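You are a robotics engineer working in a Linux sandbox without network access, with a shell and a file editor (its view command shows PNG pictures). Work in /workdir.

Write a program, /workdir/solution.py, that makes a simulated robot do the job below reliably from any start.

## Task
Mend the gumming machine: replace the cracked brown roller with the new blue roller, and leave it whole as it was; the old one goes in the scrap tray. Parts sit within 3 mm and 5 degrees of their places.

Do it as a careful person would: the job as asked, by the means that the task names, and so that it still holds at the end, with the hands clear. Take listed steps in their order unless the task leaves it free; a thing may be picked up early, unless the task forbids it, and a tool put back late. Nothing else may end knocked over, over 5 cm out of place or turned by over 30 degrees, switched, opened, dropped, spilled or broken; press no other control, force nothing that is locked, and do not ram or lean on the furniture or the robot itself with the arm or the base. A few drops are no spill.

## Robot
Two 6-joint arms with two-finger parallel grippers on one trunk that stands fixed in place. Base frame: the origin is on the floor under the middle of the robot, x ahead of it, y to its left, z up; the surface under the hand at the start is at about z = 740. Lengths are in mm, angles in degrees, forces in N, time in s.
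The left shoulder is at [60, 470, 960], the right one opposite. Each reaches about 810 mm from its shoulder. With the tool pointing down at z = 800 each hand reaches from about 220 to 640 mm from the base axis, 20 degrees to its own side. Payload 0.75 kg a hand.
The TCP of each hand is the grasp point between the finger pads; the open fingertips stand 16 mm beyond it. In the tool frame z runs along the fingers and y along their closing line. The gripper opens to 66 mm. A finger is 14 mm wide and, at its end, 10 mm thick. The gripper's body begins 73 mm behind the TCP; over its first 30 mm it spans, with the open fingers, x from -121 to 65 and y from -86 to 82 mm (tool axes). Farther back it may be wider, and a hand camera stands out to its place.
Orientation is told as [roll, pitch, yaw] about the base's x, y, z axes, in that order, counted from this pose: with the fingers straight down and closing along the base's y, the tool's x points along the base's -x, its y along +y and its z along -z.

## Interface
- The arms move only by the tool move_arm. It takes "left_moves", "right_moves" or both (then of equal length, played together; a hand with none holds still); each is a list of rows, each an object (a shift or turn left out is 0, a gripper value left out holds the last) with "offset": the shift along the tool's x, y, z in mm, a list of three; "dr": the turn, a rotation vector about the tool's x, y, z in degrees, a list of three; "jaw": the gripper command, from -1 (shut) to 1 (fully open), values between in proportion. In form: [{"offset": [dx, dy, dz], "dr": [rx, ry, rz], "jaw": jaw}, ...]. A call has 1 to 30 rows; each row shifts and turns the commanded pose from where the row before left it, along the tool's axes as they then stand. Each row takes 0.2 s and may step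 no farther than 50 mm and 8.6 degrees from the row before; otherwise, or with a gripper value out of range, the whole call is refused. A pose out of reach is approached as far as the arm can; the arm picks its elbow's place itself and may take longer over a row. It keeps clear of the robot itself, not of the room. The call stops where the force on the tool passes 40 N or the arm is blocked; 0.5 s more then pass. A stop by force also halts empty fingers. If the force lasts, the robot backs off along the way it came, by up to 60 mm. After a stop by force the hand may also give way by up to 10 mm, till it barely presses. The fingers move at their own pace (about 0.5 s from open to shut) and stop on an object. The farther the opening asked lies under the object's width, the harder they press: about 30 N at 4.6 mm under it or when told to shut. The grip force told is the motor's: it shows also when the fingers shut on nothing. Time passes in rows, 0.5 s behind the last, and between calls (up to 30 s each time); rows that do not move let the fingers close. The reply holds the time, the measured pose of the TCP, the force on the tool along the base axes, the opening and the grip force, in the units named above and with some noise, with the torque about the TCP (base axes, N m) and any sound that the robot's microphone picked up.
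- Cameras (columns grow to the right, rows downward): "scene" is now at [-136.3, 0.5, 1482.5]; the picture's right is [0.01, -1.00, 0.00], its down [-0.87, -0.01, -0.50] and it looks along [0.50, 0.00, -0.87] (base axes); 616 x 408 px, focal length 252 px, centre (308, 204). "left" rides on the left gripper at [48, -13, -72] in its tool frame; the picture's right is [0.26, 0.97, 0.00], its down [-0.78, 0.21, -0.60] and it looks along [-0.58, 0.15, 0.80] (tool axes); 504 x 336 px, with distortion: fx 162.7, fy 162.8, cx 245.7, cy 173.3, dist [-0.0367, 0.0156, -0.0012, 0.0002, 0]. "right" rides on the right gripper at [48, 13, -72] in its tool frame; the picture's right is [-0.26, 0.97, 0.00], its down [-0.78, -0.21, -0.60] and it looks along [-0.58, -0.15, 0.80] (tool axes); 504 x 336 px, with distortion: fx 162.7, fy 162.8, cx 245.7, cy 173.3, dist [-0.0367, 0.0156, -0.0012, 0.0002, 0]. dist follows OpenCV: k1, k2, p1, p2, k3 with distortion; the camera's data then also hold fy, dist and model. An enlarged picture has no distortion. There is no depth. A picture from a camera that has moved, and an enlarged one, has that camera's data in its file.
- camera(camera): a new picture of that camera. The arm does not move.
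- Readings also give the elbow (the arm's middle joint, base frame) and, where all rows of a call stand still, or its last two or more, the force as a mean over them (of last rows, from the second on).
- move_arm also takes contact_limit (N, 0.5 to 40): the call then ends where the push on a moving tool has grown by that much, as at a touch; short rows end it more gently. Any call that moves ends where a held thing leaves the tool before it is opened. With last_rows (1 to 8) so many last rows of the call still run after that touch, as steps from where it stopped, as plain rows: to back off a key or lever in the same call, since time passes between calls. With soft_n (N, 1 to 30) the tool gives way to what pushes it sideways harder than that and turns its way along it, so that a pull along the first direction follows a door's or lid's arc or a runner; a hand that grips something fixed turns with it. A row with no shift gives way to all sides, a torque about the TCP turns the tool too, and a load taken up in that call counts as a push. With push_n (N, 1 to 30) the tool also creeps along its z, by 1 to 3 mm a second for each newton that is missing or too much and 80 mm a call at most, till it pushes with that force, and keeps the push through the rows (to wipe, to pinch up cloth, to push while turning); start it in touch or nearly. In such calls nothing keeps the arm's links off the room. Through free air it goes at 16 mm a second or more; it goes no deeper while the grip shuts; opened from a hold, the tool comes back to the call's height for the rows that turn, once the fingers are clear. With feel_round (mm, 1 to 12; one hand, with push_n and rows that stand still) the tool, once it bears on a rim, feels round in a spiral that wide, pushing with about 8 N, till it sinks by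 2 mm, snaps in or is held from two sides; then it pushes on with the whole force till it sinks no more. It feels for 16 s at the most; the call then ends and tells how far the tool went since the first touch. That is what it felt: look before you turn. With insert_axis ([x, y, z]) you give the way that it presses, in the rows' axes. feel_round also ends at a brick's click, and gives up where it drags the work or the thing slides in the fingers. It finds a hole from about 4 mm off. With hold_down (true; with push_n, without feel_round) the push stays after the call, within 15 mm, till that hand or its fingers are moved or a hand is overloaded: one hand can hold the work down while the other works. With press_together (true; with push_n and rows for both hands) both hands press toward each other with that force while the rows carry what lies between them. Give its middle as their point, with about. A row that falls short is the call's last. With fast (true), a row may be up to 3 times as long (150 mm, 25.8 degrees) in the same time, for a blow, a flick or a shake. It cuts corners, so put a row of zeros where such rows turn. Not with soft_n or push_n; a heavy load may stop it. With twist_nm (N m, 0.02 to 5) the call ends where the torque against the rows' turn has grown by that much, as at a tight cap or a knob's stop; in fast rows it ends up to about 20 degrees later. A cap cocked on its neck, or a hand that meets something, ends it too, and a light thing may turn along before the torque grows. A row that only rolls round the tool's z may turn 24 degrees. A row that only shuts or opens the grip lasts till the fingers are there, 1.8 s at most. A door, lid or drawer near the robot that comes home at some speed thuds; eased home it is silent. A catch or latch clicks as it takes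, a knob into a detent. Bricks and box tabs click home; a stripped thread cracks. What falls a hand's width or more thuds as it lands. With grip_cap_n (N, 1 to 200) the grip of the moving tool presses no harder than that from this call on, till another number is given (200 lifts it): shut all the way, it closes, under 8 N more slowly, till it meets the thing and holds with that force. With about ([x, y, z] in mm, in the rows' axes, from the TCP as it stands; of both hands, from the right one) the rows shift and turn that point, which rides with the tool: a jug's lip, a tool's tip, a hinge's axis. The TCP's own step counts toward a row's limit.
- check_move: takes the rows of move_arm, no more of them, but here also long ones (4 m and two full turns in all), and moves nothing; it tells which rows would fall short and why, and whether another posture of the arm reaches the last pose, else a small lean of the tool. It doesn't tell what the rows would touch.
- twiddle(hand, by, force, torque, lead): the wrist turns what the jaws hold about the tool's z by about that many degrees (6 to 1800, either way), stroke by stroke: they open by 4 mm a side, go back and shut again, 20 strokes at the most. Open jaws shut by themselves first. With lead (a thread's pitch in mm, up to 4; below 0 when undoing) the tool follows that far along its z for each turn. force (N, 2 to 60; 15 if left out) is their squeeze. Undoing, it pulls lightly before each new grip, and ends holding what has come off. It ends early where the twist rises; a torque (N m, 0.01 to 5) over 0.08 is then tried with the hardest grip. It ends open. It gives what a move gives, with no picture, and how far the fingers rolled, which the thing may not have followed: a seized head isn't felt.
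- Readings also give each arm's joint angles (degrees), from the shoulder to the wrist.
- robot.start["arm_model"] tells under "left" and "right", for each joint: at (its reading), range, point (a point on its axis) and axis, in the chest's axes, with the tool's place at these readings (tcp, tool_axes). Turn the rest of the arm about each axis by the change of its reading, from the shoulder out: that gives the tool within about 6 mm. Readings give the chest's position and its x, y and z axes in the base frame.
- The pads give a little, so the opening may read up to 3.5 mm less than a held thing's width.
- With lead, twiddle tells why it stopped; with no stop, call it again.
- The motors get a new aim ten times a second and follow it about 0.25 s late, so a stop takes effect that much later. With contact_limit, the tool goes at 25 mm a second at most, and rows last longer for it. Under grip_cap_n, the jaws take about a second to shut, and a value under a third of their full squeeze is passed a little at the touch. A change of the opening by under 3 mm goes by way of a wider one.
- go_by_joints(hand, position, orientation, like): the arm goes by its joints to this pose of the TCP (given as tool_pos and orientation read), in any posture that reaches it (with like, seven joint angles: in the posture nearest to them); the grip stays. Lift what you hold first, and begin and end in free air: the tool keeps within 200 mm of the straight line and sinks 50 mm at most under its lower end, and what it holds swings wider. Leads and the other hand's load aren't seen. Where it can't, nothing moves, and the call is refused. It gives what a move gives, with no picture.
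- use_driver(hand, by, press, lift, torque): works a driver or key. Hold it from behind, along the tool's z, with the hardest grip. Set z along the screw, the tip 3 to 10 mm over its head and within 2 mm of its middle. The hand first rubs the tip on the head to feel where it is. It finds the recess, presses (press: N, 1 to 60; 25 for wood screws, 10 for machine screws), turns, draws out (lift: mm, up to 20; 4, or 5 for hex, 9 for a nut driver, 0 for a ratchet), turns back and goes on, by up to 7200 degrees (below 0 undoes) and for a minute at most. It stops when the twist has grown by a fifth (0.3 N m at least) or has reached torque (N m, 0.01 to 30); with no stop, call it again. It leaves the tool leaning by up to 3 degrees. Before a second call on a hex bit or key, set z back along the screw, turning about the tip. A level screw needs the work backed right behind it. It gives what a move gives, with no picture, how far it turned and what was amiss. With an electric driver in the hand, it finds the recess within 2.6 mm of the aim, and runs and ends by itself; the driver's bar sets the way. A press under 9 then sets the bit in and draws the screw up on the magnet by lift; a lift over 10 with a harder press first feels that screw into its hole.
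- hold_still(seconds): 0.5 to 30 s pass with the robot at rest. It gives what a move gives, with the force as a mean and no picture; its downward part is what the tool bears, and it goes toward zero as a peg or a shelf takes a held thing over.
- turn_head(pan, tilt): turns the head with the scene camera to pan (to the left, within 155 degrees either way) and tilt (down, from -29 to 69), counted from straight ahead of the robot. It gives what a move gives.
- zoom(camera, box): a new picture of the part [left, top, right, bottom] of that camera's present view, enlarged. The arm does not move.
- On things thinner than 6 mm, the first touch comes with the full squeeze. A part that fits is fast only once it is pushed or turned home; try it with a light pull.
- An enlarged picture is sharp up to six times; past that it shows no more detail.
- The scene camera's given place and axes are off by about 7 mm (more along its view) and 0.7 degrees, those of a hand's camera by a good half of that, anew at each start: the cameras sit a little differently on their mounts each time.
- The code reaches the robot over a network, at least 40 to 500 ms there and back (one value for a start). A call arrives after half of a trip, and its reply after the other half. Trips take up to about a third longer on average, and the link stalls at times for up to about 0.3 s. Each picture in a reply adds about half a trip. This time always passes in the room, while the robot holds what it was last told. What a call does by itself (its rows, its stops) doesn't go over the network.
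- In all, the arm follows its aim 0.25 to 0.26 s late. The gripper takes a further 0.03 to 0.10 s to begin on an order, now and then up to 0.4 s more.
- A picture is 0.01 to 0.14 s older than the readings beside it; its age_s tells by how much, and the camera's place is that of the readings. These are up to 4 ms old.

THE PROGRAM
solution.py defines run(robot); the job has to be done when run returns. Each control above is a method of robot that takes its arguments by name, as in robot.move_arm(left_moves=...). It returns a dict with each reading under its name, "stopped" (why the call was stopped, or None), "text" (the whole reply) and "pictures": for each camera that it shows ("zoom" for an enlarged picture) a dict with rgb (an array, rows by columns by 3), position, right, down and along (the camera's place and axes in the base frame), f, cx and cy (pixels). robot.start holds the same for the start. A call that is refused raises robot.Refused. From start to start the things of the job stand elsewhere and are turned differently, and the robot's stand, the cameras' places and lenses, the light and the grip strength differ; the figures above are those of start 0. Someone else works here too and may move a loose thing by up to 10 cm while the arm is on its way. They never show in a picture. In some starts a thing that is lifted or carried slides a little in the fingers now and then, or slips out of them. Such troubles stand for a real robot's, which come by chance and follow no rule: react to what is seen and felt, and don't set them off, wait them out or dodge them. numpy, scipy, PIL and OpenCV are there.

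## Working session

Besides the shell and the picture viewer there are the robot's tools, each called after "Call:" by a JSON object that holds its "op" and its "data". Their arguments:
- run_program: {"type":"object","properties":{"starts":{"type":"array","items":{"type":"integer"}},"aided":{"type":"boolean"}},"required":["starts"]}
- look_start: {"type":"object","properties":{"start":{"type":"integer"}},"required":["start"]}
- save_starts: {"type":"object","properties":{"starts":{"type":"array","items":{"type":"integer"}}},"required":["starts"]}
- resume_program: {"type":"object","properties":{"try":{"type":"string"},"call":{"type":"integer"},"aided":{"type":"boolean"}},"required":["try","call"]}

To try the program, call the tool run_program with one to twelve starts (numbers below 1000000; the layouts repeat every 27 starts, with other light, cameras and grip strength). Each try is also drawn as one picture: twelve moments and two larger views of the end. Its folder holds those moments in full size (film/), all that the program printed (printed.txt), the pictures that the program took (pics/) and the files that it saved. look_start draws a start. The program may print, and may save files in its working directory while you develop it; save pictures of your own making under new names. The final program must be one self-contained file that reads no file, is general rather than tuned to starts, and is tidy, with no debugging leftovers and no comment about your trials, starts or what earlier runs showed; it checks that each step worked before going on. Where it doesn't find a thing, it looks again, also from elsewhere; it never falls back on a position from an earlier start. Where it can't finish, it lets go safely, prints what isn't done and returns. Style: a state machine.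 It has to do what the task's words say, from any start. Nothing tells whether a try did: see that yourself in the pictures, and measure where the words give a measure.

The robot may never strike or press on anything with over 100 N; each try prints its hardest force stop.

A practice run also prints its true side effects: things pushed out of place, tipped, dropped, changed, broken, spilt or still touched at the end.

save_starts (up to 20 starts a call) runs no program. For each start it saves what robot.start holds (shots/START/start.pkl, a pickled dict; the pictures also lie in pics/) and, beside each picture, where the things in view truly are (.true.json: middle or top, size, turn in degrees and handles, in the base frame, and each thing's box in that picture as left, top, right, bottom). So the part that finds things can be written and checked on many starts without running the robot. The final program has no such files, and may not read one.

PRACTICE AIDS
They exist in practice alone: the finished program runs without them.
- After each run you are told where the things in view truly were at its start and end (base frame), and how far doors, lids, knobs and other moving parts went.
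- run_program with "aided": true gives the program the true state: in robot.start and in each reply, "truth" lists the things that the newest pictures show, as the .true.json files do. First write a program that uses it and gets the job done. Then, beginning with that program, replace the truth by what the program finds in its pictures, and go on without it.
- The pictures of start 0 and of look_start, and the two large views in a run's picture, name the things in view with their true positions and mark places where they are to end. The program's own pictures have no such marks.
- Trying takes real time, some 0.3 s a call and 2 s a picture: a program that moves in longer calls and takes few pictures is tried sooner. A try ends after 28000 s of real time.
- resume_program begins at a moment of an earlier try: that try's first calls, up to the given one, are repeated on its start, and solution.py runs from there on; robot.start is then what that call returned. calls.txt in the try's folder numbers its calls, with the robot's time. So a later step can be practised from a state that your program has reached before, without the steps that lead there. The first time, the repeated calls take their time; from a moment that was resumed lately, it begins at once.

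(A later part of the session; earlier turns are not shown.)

View /workdir/pics/sheet.png

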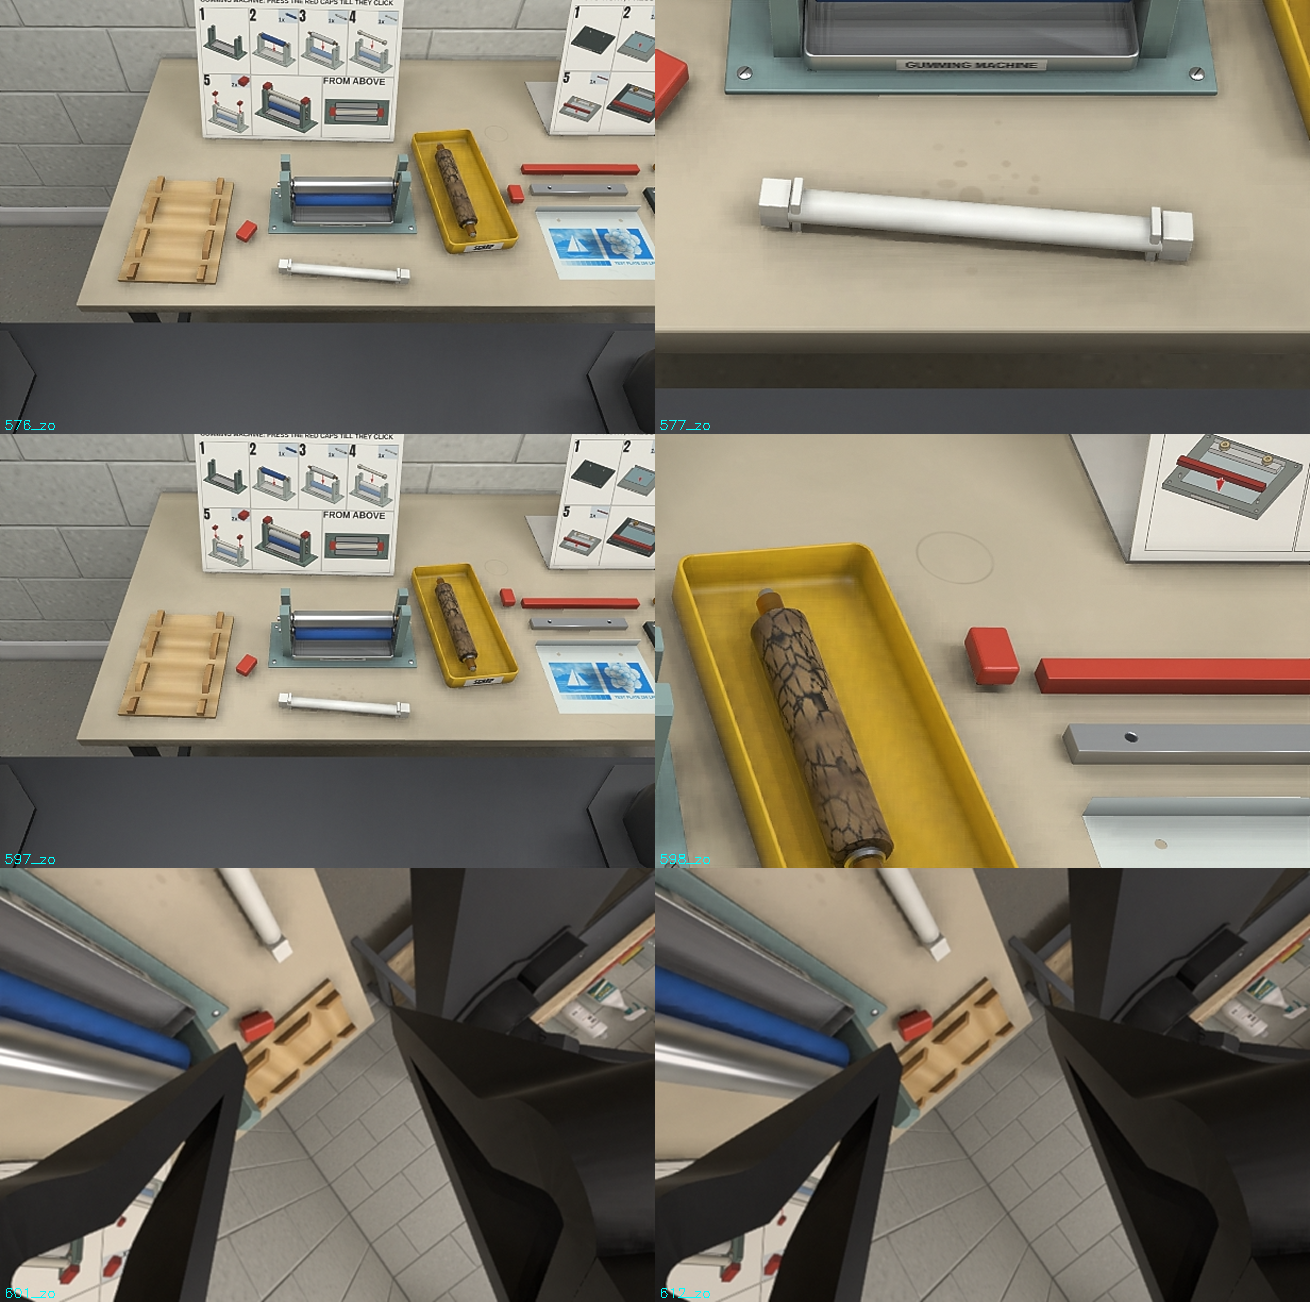

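```bash
cd /workdir/dev; md5sum ../solution.py ../backup/solution_c12.py; wc -l p*.py; cat p8_plan.py
```

```text
2dfd2f6b093277d38392821fa61a5ca0  ../solution.py
2dfd2f6b093277d38392821fa61a5ca0  ../backup/solution_c12.py
    89 p1_geometry.py
   114 p2_shapes.py
   137 p3_models.py
   282 p4_vision.py
   168 p5_arm.py
   158 p6_hand.py
   527 p7_world.py
   262 p8_plan.py
   358 p9_job.py
  2095 total


# ---------------------------------------------------------------- choosing hands, grips and places

CRUISE = BENCH + 190        # the tool's height when it goes across
MARGINS = (2, 4, 8, 12, 16)
LOOKING_WIDTH = 50          # the least opening at which a hand's camera sees enough between the fingers
MOST_LEVER = 140            # N mm: under a greater moment of its own weight a part may swing down in the fingers
FINGER_END, PAD_MIDDLE = grid((-7, 8), [0], [15.7]), np.array([3.0, 0, 8])

# The hand takes the part, turned by `taken`, with the tool at `grip` on it, and brings it to `place`.
# Its fingers come and go at `opening`.
Move = namedtuple('Move', 'cost name hand grip taken place opening')


def cruising(tools):
    return shifted(tools, Z * np.maximum(CRUISE - tools[..., 2, 3:], 0))


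def backed_off(tool, distance):
    """A pose so far from a grip on the way by which the open fingers come and go."""
    return shifted(tool, unit(Z - tool[:3, 1] * tool[2, 1]) * distance)


def grip_on(lean, slide, dip):
    """The tool's pose on a part: closing along the part's x, leaning along its y,
    the fingertips so far past its middle."""
    R = turn(X * lean) @ turn(Z * 90) @ POINTING_DOWN
    return pose((0, slide - (R @ PAD_MIDDLE)[1], -dip - (FINGER_END @ R[2]).min()), R)


def grips_for(name, tight):
    """The grips on a part, their costs, and the turns that leave the part the same."""
    part, leans = PARTS[name], (-16, -8, 0, 8, 16, 23, 30, 37, 44)
    flips = [pose(R=turn(Z * flip)) for flip in (0, 180)]
    on_edge = (-64, 64) if tight and part.kind == 'pipe' else ()
    rolls = [pose(R=turn(Y * roll)) @ flip for roll in (0, -12, 12, -24, 24, *on_edge) for flip in flips]
    if part.kind == 'cap':
        steep = (-38, 52) if tight else ()
        ways = [(pose(Z * 4), 0, 0), (pose(Z * 4), -4, 2), (pose(Z * 4), 4, 2),
                (pose(Z * 4, turn(Z * 90)), 0, 3), (pose(R=turn(Y * 90)), 0, 3)]
        grips = [(way @ pose(R=turn(X * quarter)) @ flip @ grip_on(lean, slide, 2.5), cost + 8 * (lean in steep))
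                 for way, slide, cost in ways[:None if tight else 1]
                 for quarter in (0, 90, 180, 270) for lean in (-46, -34, -25, *leans, *steep) for flip in flips]
    else:
        slides = (0, 12, 25, 40, 55, 70)[:4 + tight * (2 if part.kind == 'pipe' else 1)]
        dips = ((6.5, 4) if part.kind == 'pipe' else (16, 11, 5))[:None if tight else -1]
        grips = [(grip_on(lean, slide, dip), (slide / 30) ** 2 * (part.weight + 0.5) + 0.25 * (dips[0] - dip))
                 for lean in leans for slide in np.unique(np.outer(BOTH, slides)) for dip in dips]
    if part.kind == 'pipe':
        grips = [(roll @ grip, cost) for grip, cost in grips for roll in rolls]
    return *map(np.array, zip(*grips)), np.array(rolls if part.kind == 'roller' else [np.eye(4)])


def gripper_points(hand, name, opening):
    """Points on the fingertips, on the rest of the fingers and on the gripper's body,
    as it opens and shuts on a part."""
    def fingers(z, x0, x1, inner, outer, count):
        ys = np.linspace(PARTS[name].width / 2 + inner, opening / 2 + outer, count)
        return grid((x0, x1), np.outer(BOTH, ys).ravel(), [z])
    tips = np.vstack([fingers(15.7, -7, 8, 0, 4, 2), fingers(2, -7, 11, 0, 10, 3)])
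    shanks = np.vstack([fingers(-14, -13, 14, 3, 15, 3), fingers(-34, -17, 18, 6, 26, 4),
                        fingers(-54, -22, 22, 9, 39, 5)])
    body = np.vstack([grid((-28, -9, 9, 28), np.linspace(-86, 86, 11), [-73]), grid((-28, 28), (-86, 0, 86), [-102]),
                      grid(np.linspace(-121, -45, 6), (-24, -8, 8, 24), [-80]), grid([-121], (-24, 24), [-135]),
                      grid((42, 66), hand.sign * 13 + np.array([-11, 11]), (-68, -90)),
                      grid((-35, 35), (-35, 35), (-150, -220))])
    return tips, shanks, body


class Planner:
    """Finds ways to move one part among the other things, which are mapped as heights over the bench.
    It leaves room for the moves booked for other parts, and can reckon without one of the things, or with the
    part lying elsewhere. Where room is tight, it opens the fingers less, comes nearer to things, takes the low ones
    that it doesn't know for flat, and makes do with worse grips."""

    def __init__(self, world, name, booked, without=None, tight=False, start=None):
        self.world, self.name, self.hands = world, name, list(world.hands.values())
        self.opening = PARTS[name].width + (9 if tight else 20)
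        self.clearances, self.graze = (1.5, 1.5, 3.5) if tight else (3.5, 3.5, 6), 4
        self.others, self.earlier = [move for other, move in booked.items() if move and other != name], booked.get(name)
        things = [(other, T) for other, T in world.poses.items()
                  if other not in (name, without) and not world.covers(other, name)]
        clutter = np.where(tight & (world.clutter == LOW), np.float32(5), world.clutter)
        self.heights = np.maximum(clutter, height_map(things + [(move.name, move.place) for move in self.others]))
        self.widened = np.stack([cv2.dilate(self.heights, disc(margin)) for margin in MARGINS], -1)
        self.grips, grip_costs, self.turns = grips_for(name, tight)
        holder = world.holder()
        if holder and holder.held == name and start is None:
            self.grips, grip_costs = np.vstack([self.grips, [inv(holder.grip)]]), np.r_[grip_costs, 1000]
            self.taking = np.full((2, len(self.turns), len(self.grips)), np.inf)
            self.taking[self.hands.index(holder), 0, -1] = 0
            self.graze += 6 * tight
        else:
            start = world.poses[name] if start is None else start
            self.taking = np.array([self.costs(hand, start[None])[0] for hand in self.hands]) + grip_costs
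        goal = world.goal(name)
        self.finishing = np.array([self.costs(hand, goal[None])[0].min(0) for hand in self.hands]) + grip_costs
        swings = np.abs(self.grips[:, 1] @ np.r_[PAD_MIDDLE, 1]) * PARTS[name].weight > MOST_LEVER
        self.finishing[:, swings] = np.inf
        self.taking[..., swings] += 10
        if kind_of(name) == 'cap':      # The fingertips must stay clear of the post, on which its block comes to lie.
            self.finishing[:, [apply(grip, FINGER_END)[:, 2].min() < -1.5 for grip in self.grips]] = np.inf

    def crowding(self, hand, tools):
        """For each pose: how near the gripper comes to other things (inf if too near).
        Fingertips may graze the bench."""
        cost, groups = np.zeros(len(tools)), gripper_points(hand, self.name, self.opening)
        for points, raised, least, ample in zip(groups, (self.graze, 0, 0), self.clearances, (10, 12, 16)):
            alive = np.isfinite(cost)
            placed = points @ tools[alive, :3, :3].transpose(0, 2, 1) + tools[alive, None, :3, 3] + Z * raised
            room = np.minimum(placed[..., 2:] - BENCH - self.widened[cell_of(placed)], MARGINS).max(2).min(1)
            cost[alive] += np.where(room < least, np.inf, 5 * ramp(room, ample, least) ** 2)
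        return cost

    def costs(self, hand, poses, wanted=True):
        """The cost of each pose of the part, turn of it and wanted grip on it."""
        tools = poses[:, None, None] @ self.turns[:, None] @ self.grips
        tried = wanted & (tools[..., 2, 2] < -0.6) & (np.linalg.norm(hand.wrist(tools), axis=-1) < 620)
        costs, tools = np.full(tried.shape, np.inf), tools[tried]
        lean, roll = np.degrees(np.arcsin(np.clip(tools[:, 2, :2].T, -1, 1)))
        strain = np.maximum(hand.strain(tools), 0.5 * hand.strain(cruising(tools)))
        cost = 0.02 * np.abs(lean + 8) + 0.07 * np.abs(roll) + strain
        cost[np.isfinite(cost)] += self.crowding(hand, tools[np.isfinite(cost)])
        costs[tried] = cost
        return costs

    def cheapest(self, places, onward=False, wanted=True):
        """The best move with a wanted grip to one of the places, or None. They are given with their costs, the
        cheapest first. With onward, the place must allow for a second move to the part's goal."""
        first, second = np.where(wanted, self.taking.min(1), np.inf), self.finishing
        best, least = Move(np.inf, *[None] * 6), first.min() + (0.5 * second.min() if onward else 0)
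        for at in range(0, len(places), 16):
            costs, poses = map(np.array, zip(*places[at:at + 16]))
            if costs[0] + least + 0.8 >= best.cost:
                break
            there = np.array([self.costs(hand, poses, np.isfinite(first[h]) | np.isfinite(second[h]))
                              for h, hand in enumerate(self.hands)])
            if onward:
                costs = costs + 0.5 * (there + second[:, None, None]).min((0, 2, 3))
            total = there + first[:, None, None] + costs[:, None, None]
            h, place, turned, grip = np.unravel_index(np.argmin(total), total.shape)
            if total.min() < best.cost:
                taken = self.turns[np.argmin(self.taking[h, :, grip])]
                best = Move(total.min(), self.name, self.hands[h], self.grips[grip], taken,
                            poses[place] @ self.turns[turned], self.opening)
        return best if best.hand else None

    def headroom(self):
        """For each cell: how high a thing may stand there without being in the way of the booked moves."""
        headroom = np.full(self.heights.shape, 1000, np.float32)
        for move in self.others:
            for T in (self.world.poses[move.name] @ move.taken, move.place):
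                points = apply(T @ move.grip, np.vstack(gripper_points(move.hand, move.name, move.opening)))
                np.minimum.at(headroom, cell_of(points), points[:, 2] - BENCH - 10)
        return cv2.erode(headroom, disc(8))

    def spots(self):
        """Places to lay the part down for a while, each with its cost, the cheapest first."""
        part, world, headroom = PARTS[self.name], self.world, self.headroom()
        half = SHAPES[self.name].corners.max(0)
        outline = grid((-half[0], half[0]), np.linspace(-half[1], half[1], 3 + int(half[1] // 10)), [0])
        inland = CELL * ndimage.distance_transform_edt(world.bench)
        free = (self.heights == 0) & (headroom > 2 * part.foot)
        space = np.minimum(CELL * ndimage.distance_transform_edt(free), 0.6 * inland)
        middles = apply(world.poses['machine'], grid(np.arange(-210, 40, 10), np.arange(-360, 361, 15), [part.foot]))
        for costs in (self.taking, self.finishing):
            reaches = [np.linalg.norm(middles - hand.shoulder, axis=1)
                       for hand, cost in zip(self.hands, costs) if np.isfinite(cost).any()]
            middles = middles[np.min(reaches + [np.full(len(middles), np.inf)], 0) < 740]
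        spots = []
        for yaw in np.arange(-90, 90, 30 if part.kind == 'cap' else 10):
            margins = space[cell_of(middles[:, None] + outline @ turn(Z * yaw).T)].min(1)
            costs = 5 * ramp(margins, 28, 6) ** 2 + 0.01 * abs(yaw)
            costs += 0.004 * np.abs(middles[:, 1] - world.poses['machine'][1, 3])
            costs += (6 if part.kind == 'roller' else 2) * ramp(inland[cell_of(middles)], 130, 40)
            spots += [(cost + 6 * (part.kind == 'roller'), *middle, yaw)
                      for cost, middle in zip(costs[margins > 6], middles[margins > 6])]
        spots.sort()
        kept = set((np.linspace(0, 1, 240) ** 2 * len(spots)).astype(int))
        booked = (*self.earlier.place[:2, 3], yaw_of(self.earlier.place)) if self.earlier else (0, 0, 0)
        spots = [(cost, flat(x, y, z, yaw)) for i, (cost, x, y, z, yaw) in enumerate(spots)
                 if i in kept or np.hypot(x - booked[0], y - booked[1]) < 20 and abs(wrap(yaw - booked[2], 180)) < 1]
        if part.kind == 'cap':
            spots += [(cost + 10, T @ pose(R=turn(X * tilt))) for cost, T in spots[::2] for tilt in (90, -90, 180)]
        if part.kind == 'pipe' and abs(world.poses[self.name][2, 0]) > 0.7:
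            spots += [(cost + 10, T @ pose(Z * 7, turn(Y * side * 40))) for cost, T in spots[::4] for side in BOTH]
        if part.kind == 'roller' and 'rest' in world.poses:
            for x in NOTCHES:
                T = world.poses['rest'] @ pose((x, 0, 3 + 1.5 * part.foot))
                under = cell_of(apply(T, outline))
                if self.widened[under][:, 2].max() < 23 and headroom[under].min() > 3 + 2.5 * part.foot:
                    spots.append((0.0, T))
        return sorted(spots, key=lambda spot: spot[0])

    def straight(self):
        return self.cheapest([(0.0, self.world.goal(self.name))], False, np.isfinite(self.finishing))

    def aside(self):
        return self.cheapest(self.spots(), True)


def attempt(world, name, to_goal, booked, without=None, tight=False, start=None):
    planner = Planner(world, name, booked, without, tight, start)
    return to_goal and planner.straight() or planner.aside()


def detour(world, name):
    """A move after which a part lies so that two more can bring it to its goal, or None.
    For a part in the hand, any place is better than none."""
    planner, alike = Planner(world, name, {}, None, True), defaultdict(list)
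    for cost, T in planner.spots():
        alike[tuple(T[:3, :3].round(1).flat)].append((cost, T))
    moves = sorted(filter(None, map(planner.cheapest, alike.values())), key=lambda move: move.cost)
    useful = (move for move in moves if attempt(world, name, True, {}, None, True, move.place))
    return next(useful, moves[0] if moves and world.holder() else None)


def share_out(world, name, booked):
    """Books a move for each part that has one to come; the part named is to be laid aside. If the bookings so far
    leave one without room, the rods get first choice in every order, and the best outcome is kept."""
    task = world.next_part()
    aside = [part for part in PARTS if part == name or world.covers(part, task)]
    parts = [part for part in PARTS if part in aside or not world.done(part)]

    def book(order, booked):
        booked = {part: move for part, move in booked.items() if part in parts}
        for part in order:
            booked[part] = attempt(world, part, part not in aside, booked)
        return booked

    def total(booked):
        return sum(move.cost ** 1.5 if move else 500 for move in booked.values())

    options = [book(parts, booked)] if booked else []
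    if not options or not all(options[0].values()):
        first = book([part for part in parts if part == 'brown roller'], {})
        rods = [part for part in parts if part not in first and kind_of(part) != 'cap']
        options.append(book(parts, min((book(order, first) for order in itertools.permutations(rods)), key=total)))
    return min(options, key=total)


def plan(world, name, to_goal, booked):
    """The next move to get a part to its goal, or else out of the way, or None. The moves to come are kept in `booked`.
    A neighbour that leaves no room is moved first."""
    move = to_goal and Planner(world, name, {}).straight()
    if not move:
        shared = share_out(world, name, booked)
        booked.clear()
        booked.update(shared)
        move = booked[name]
    neighbours = [part for part in world.loose()
                  if part in PARTS and part != name and not world.done(part) and not world.holder()]
    for tight in (False, True):
        move = move or attempt(world, name, to_goal, {}, None, tight)
        for other in neighbours:
            wanted = not move and attempt(world, name, to_goal, {}, other, tight)
            move = move or wanted and attempt(world, other, False, {name: wanted}, None, tight)
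    move = move or detour(world, name)
    if move:
        booked.pop(move.name, None)
    return move
```

```bash
cd /workdir/dev; cat p9_job.py
```

```text
# ---------------------------------------------------------------- the job

MOST_MOVES, MOST_SETBACKS = 50, 20


class Job:
    """A state machine: each state is a method that does one step, checks it and returns the next state."""

    def __init__(self, robot):
        self.robot = robot
        self.hands = {side: Hand(robot, side) for side in ('left', 'right')}
        self.world = World(robot, self.hands)
        self.move, self.booked, self.regrip = None, {}, False
        self.put_in, self.doubted, self.unchecked = set(), set(), None
        self.moves = self.setbacks = self.tries = 0

    def run(self):
        """Goes from state to state. A step that fails leads to recovery."""
        state = self.prepare
        while state:
            try:
                state = state()
            except (Setback, self.robot.Refused, np.linalg.LinAlgError) as trouble:
                print(f'{state.__name__}: {trouble}')
                self.setbacks += 1
                if state == self.give_up:
                    return
                state = self.give_up if state == self.recover and self.setbacks > MOST_SETBACKS else self.recover

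    # ------------------------------------------------------------ helpers

    def travel(self, hand, goal, opening=None):
        """Goes up, and then across to a pose or to over it. A roller goes slowly, so as not to roll far if it falls."""
        above, pace = cruising(hand.tool), 38 if not hand.held else 11 if kind_of(hand.held) == 'roller' else 24
        hand.go(above, *hand.swing(above, cruising(goal)), pace=pace, opening=opening)

    def withdraw(self, hand):
        """Takes a hand out of the scene camera's way. A loaded one stays over the bench."""
        home = pose((240, -hand.sign * 470, 1060), POINTING_DOWN)
        if hand.held:
            yaws = np.arange(-180, 180, 15)
            spot = apply(self.world.poses['machine'], (-120, -hand.sign * 280, CRUISE - BENCH))
            homes = np.array([pose(spot, turn(Z * yaw) @ hand.tool[:3, :3]) for yaw in yaws])
            home = homes[np.argmin(hand.strain(homes) + 0.005 * np.abs(yaws))]
        if np.linalg.norm(hand.tool[:3, 3] - home[:3, 3]) > 40:
            self.travel(hand, home)

    def check_hold(self):
        if not self.move.hand.holds(self.move.name, self.move.grip):
            raise Setback(f"the {self.move.name} isn't between the fingers")

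    def above_place(self, height):
        return shifted(self.move.place @ inv(self.move.hand.grip), Z * height)

    def seating(self):
        return bool(np.linalg.norm(self.move.place[:3, 3] - self.world.seat(self.move.name)[:3, 3]) < 1)

    def entry_height(self):
        """How far over its seat a part hangs just clear of the posts."""
        part = PARTS[self.move.name]
        return POST_TOP + 3 + {'roller': 8, 'pipe': 9, 'cap': 12}[part.kind] - part.seat[2, 3]

    def look_at_load(self, *others):
        self.check_hold()
        return self.world.look(self.move.hand, (self.move.name, *others), self.seating())

    def disturbed(self):
        """Whether one of the loose things seems to have been moved. Each may raise that doubt once in a move."""
        world = self.world
        wide = world.overview()
        moved = {name for name in world.loose() if name in world.poses and name not in (*self.doubted, self.move.name)
                 and not (name == 'brown roller' and world.done(name)) and not world.stayed(name, wide)}
        self.doubted |= moved
        return bool(moved)

    def missing(self):
        return [name for name in ('tray', *PARTS) if name not in self.world.poses]

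    # ------------------------------------------------------------ states that find things

    def prepare(self):
        """Clears the view and finds the machine, from several places of the head if need be."""
        for hand in self.hands.values():
            self.withdraw(hand)
        for pan, tilt in ((0, 50), (-12, 44), (12, 56)):
            self.world.turn_head(pan, tilt)
            if 'machine' in self.world.poses or self.world.find_machine():
                return self.calibrate
        print("The gumming machine isn't to be seen.")
        return self.give_up

    def calibrate(self):
        """Each hand's camera looks at its own fingers, for its place on the hand,
        and at the machine, for the arm's errors."""
        world = self.world
        for hand in self.hands.values():
            for aside, height, least in ((190, 250, 0.7), (150, 230, 0.62), (230, 220, 0.55)):
                if not hand.calibrated:
                    station = pose((-40, -hand.sign * aside, height), turn(Z * 90 * hand.sign) @ POINTING_DOWN)
                    self.travel(hand, hand.within_reach(world.poses['machine'] @ station, 570), opening=66)
                    hand.calibrated = world.find_mount(hand, least) and world.look(hand).get('machine', 0) > 0.38
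            self.withdraw(hand)
            if not hand.calibrated:
                raise Setback(f"the {hand.side} camera doesn't make out its fingers and the machine")
        return self.survey

    def survey(self):
        """With the hands out of the way: are the things where they were left? If not, where?"""
        world = self.world
        for hand in self.hands.values():
            self.withdraw(hand)
        seated = [name for name in PARTS if name in self.put_in and world.in_machine(name)]
        if seated and not world.holder():
            close = world.snap('scene', world.corners('machine'))
            for name in seated:
                if name == self.unchecked and not world.inspect(name, close):
                    del world.poses[name]
                elif kind_of(name) == 'roller':
                    world.end_play(name, close)
        wide, known = world.overview(), dict(world.poses)
        for name in world.loose():
            scrapped = name == 'brown roller' and name != self.unchecked and world.done(name)
            if not scrapped and not (world.holder() and name in world.poses and world.stayed(name, wide)):
                world.relocate(name, wide, name == self.unchecked)
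        self.unchecked = None
        if world.holder():      # The loaded arm hides part of the bench.
            world.poses = {**known, **world.poses}
        else:
            world.map_bench(wide)
        return self.search if self.missing() else self.choose

    def search(self):
        """Looks for what is missing from other places, with the hands' cameras."""
        world = self.world
        for ahead, aside in ((-60, 130), (-60, 300), (60, 200), (-170, 200)):
            for hand in self.hands.values():
                if self.missing() and not hand.held:
                    station = pose((ahead, -hand.sign * aside, 240), turn(Z * 60 * hand.sign) @ POINTING_DOWN)
                    self.travel(hand, hand.within_reach(world.poses['machine'] @ station, 570))
                    wide = world.snap(hand.side, CELLS[::30, ::30].reshape(-1, 3))
                    for name in self.missing():
                        world.find(name, wide)
                    self.withdraw(hand)
        if self.missing():
            self.setbacks += MOST_SETBACKS // 4     # A whole search in vain weighs more than other setbacks.
            raise Setback('not found: ' + ', '.join(self.missing()))
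        if not world.holder():
            world.map_bench(world.overview())
        return self.choose

    # ------------------------------------------------------------ states that move a part

    def choose(self):
        """The next part that isn't where it belongs goes there, once those that lie over it are laid aside."""
        world = self.world
        task, holder = world.next_part(), world.holder()
        if task is None:
            print('The machine is whole again with the blue roller in it, and the brown one is in the scrap tray.')
            return None
        self.moves += 1
        if self.moves > MOST_MOVES:
            return self.give_up
        over = [other for other in PARTS if world.covers(other, task)]
        topmost = max(over, key=lambda other: round(world.poses[other][2, 3] / 10), default=task)
        name = holder.held if holder else topmost
        self.regrip |= not holder and world.tumbled(name)
        to_goal = name == task and not over and not self.regrip
        self.move = plan(world, name, to_goal, self.booked) or holder and self.move
        if not self.move:
            raise Setback(f'no way is free to go on with the {name}')
        return self.carry if holder else self.reach

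    def reach(self):
        """Brings the open hand over the part, looking on the way."""
        name, hand, world = self.move.name, self.move.hand, self.world
        hold, planned = self.move.taken @ self.move.grip, world.poses[name]
        for other in self.hands.values():
            if other is not hand:
                self.withdraw(other)
        self.travel(hand, backed_off(planned @ hold, 70), opening=max(self.move.opening, LOOKING_WIDTH))
        if hand.tool[2, 3] > (planned @ hold)[2, 3] + 100:
            world.look(hand)
        seated = world.seated(name)
        for distance in (70, 30, 28):
            hand.go_exactly(backed_off(world.poses[name] @ hold, distance), 3, 2)
            before = inv(hand.tool) @ world.poses[name]
            if world.look(hand, () if seated else (name,)).get(name, 0) < 0.3:
                del world.poses[name]
                raise Setback(f"the {name} isn't where it was")
            if np.linalg.norm(gap(planned, world.poses[name]) * LEVER) > 8:
                return self.choose
            if distance < 50 and np.linalg.norm(unstep(inv(before) @ inv(hand.tool) @ world.poses[name]) * LEVER) < 2.5:
                break
        if not seated and kind_of(name) != 'cap' and world.slid(name, world.hand_view(hand)):
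            return self.choose
        return self.survey if not seated and self.disturbed() else self.grasp

    def grasp(self):
        """Goes down to the part and shuts the fingers; their opening tells whether they hold it."""
        name, hand = self.move.name, self.move.hand
        tool = self.world.poses[name] @ self.move.taken @ self.move.grip
        hand.send([hand.aim], self.move.opening)
        hand.go(backed_off(tool, 5), pace=10)
        hand.settle(hand.as_read(backed_off(tool, 5)), 1.5, 3)
        hand.creep(tool, 3, 5)
        hand.send([hand.aim] * 2, 0)
        self.check_hold()
        found, planned = inv(hand.tool) @ self.world.poses[name], inv(self.move.grip)
        hand.load(name, pose(found[:3, 3] * (1, 0, 1) + planned[:3, 3] * Y, planned[:3, :3]))
        return self.lift

    def lift(self):
        """Draws the part gently off its place or out of the slots, and then takes it up."""
        name, hand, world = self.move.name, self.move.hand, self.world
        world.now()
        height = 12
        if world.in_machine(name):
            height = max(world.seat(name)[2, 3] + self.entry_height() - world.poses[name][2, 3], 0) + 3
        if not hand.draw_up(shifted(hand.tool, Z * height)):
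            raise Setback(f"the {name} doesn't come free")
        hand.go(cruising(shifted(hand.tool, Z * 10)), pace=20)
        self.check_hold()
        return self.carry

    def carry(self):
        """Brings the part over its place, and looks how it sits in the hand and whether the place is as it was."""
        name, hand, world = self.move.name, self.move.hand, self.world
        above, grip = self.above_place(self.entry_height() + 25 if self.seating() else 55), hand.grip
        self.travel(hand, above)
        hand.go(above, pace=10)
        under = {other: world.poses[other] for other in ('tray', 'rest') if world.lies_on(self.move.place, other)}
        support = self.look_at_load(*under)
        for other, before in under.items():
            if support.get(other, 0) < 0.3 and other not in self.doubted:
                self.doubted.add(other)
                return self.recheck
            self.move = self.move._replace(place=world.poses[other] @ inv(before) @ self.move.place)
        if self.seating() and kind_of(name) != 'cap' and world.slid(name, world.load_view(hand)):
            self.look_at_load()
        if np.linalg.norm(gap(grip, hand.grip) * LEVER) > 12:
            return self.survey
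        self.tries = 0
        return self.align if self.seating() else self.recheck if self.disturbed() else self.lay

    def recheck(self):
        """A survey with the part in the hand. If all has stayed where it was, the move goes on."""
        world, before = self.world, dict(self.world.poses)
        state = self.survey()
        moved = any(np.linalg.norm(gap(before[name], world.poses[name]) * LEVER) > 5 for name in world.loose()
                    if name in before)
        return state if moved else self.carry

    def lay(self):
        """Sets the part down by feel. A place where it meets something too early counts as taken."""
        name, hand = self.move.name, self.move.hand
        hand.go(self.above_place(20), pace=10)
        hand.settle(hand.as_read(self.above_place(20)), 2, 3)
        if hand.creep(self.above_place(6), 4) and hand.creep(self.above_place(-15), PARTS[name].weight + 1.5, 3):
            raise Setback(f'nothing bears the {name}')
        if hand.tool[2, 3] > self.above_place(8)[2, 3]:
            self.world.avoid(self.move.place)
            raise Setback(f'something is in the way of the {name}')
        return self.release

    def align(self):
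        """Hangs the part just over the slots."""
        name, hand = self.move.name, self.move.hand
        ends = np.outer(BOTH, Y) * (10 if kind_of(name) == 'cap' else 105)
        allowed = {'roller': (2.2, 1.2, 3), 'pipe': (1.1, 1, 2.5), 'cap': (1, 1.4, 2.5)}[kind_of(name)]
        for _ in range(5):
            hand.go_exactly(self.above_place(self.entry_height()), 0.9, 6)
            self.look_at_load()
            misses = apply(inv(shifted(self.move.place, Z * self.entry_height())) @ self.world.poses[name], ends) - ends
            if np.all(np.abs(misses) < allowed):
                break
        return self.insert

    def insert(self):
        """Lowers a rod till it bears, or presses a cap till it clicks.
        What catches on the way is lifted for another try."""
        name, hand = self.move.name, self.move.hand
        part, entry = PARTS[name], self.entry_height()
        hand.heard.clear()
        if part.kind == 'cap':
            aside = Y * (0, 1.5, -1.5)[self.tries % 3]
            if hand.creep(shifted(self.above_place(entry - 6.5), aside), 2.5, 3):
                hand.creep(shifted(self.above_place(-12), aside), 14, 3, 'snap')
            home = hand.has_heard('snap')
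        else:
            entered = hand.creep(self.above_place(entry - 8), part.weight + 2.5, 3)
            home = entered and hand.creep(self.above_place(7), part.weight + 6)
            if home:
                hand.settle(hand.as_read(self.above_place(7)), 0.9, 4)
                home = not hand.creep(self.above_place(-8), part.weight + 3, 3)
                home &= part.kind == 'roller' or hand.tool[2, 3] < self.above_place(4)[2, 3]
        self.check_hold()
        if home or not hand.draw_up(self.above_place(entry + 3)):
            return self.release
        self.tries += 1
        self.look_at_load()
        if self.tries > 2 or np.isinf(hand.strain(self.above_place(entry))):
            self.regrip = True
            raise Setback(f"the {name} doesn't go in as it is held")
        return self.align

    def release(self):
        """Lets go and backs off. The survey that follows checks how the part lies."""
        name, hand, world = self.move.name, self.move.hand, self.world
        world.now()
        free = (0, kind_of(name) != 'cap', 0, 0, 0, 0) if self.seating() else (1, 1, 0, 0, 0, 1)
        left = bridged(self.move.place, gap(self.move.place, world.poses[name]) * free)
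        hand.let_go(self.move.opening)
        world.poses[name] = rod_pose(left[:3, 3], left[:3, 1]) if kind_of(name) == 'roller' else left
        self.put_in = self.put_in | {name} if self.seating() else self.put_in - {name}
        self.doubted, self.regrip, self.unchecked = set(), False, name
        hand.go(backed_off(hand.tool, 35), pace=10)
        return self.survey

    # ------------------------------------------------------------ states after a setback

    def recover(self):
        """Gets the hands free and up, and forgets the place of a part that has left the fingers."""
        for hand in self.hands.values():
            hand.relax()
            if hand.held and not hand.holds(hand.held, inv(hand.grip)):
                del self.world.poses[hand.held]
                hand.load(None, None)
            if hand.held and not hand.draw_up(cruising(hand.tool)):
                self.world.now()
                hand.let_go(self.move.opening)
            if not hand.held and self.move and hand is self.move.hand:
                hand.relax(self.move.opening)
                hand.go(backed_off(hand.tool, 35), pace=10)
        if self.setbacks >= MOST_SETBACKS:
            return self.give_up
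        return self.survey if all(hand.calibrated for hand in self.hands.values()) else self.prepare

    def give_up(self):
        """Sets down what is held, and takes the hands away."""
        print('Not done: ' + ', '.join(f'the {name}' for name in PARTS if not self.world.done(name)))
        hand = self.world.holder()
        if hand:
            self.move = 'tray' in self.world.poses and attempt(self.world, hand.held, False, {})
            if self.move:
                self.travel(hand, self.above_place(55))
                hand.go(self.above_place(30), pace=10)
            hand.creep(shifted(hand.tool, Z * (BENCH - hand.tool[2, 3])), PARTS[hand.held].weight + 2, 4)
            hand.let_go(PARTS[hand.held].width + 12)
            hand.go(backed_off(hand.tool, 35), pace=10)
        for hand in self.hands.values():
            self.withdraw(hand)
        return None


def run(robot):
    Job(robot).run()
```

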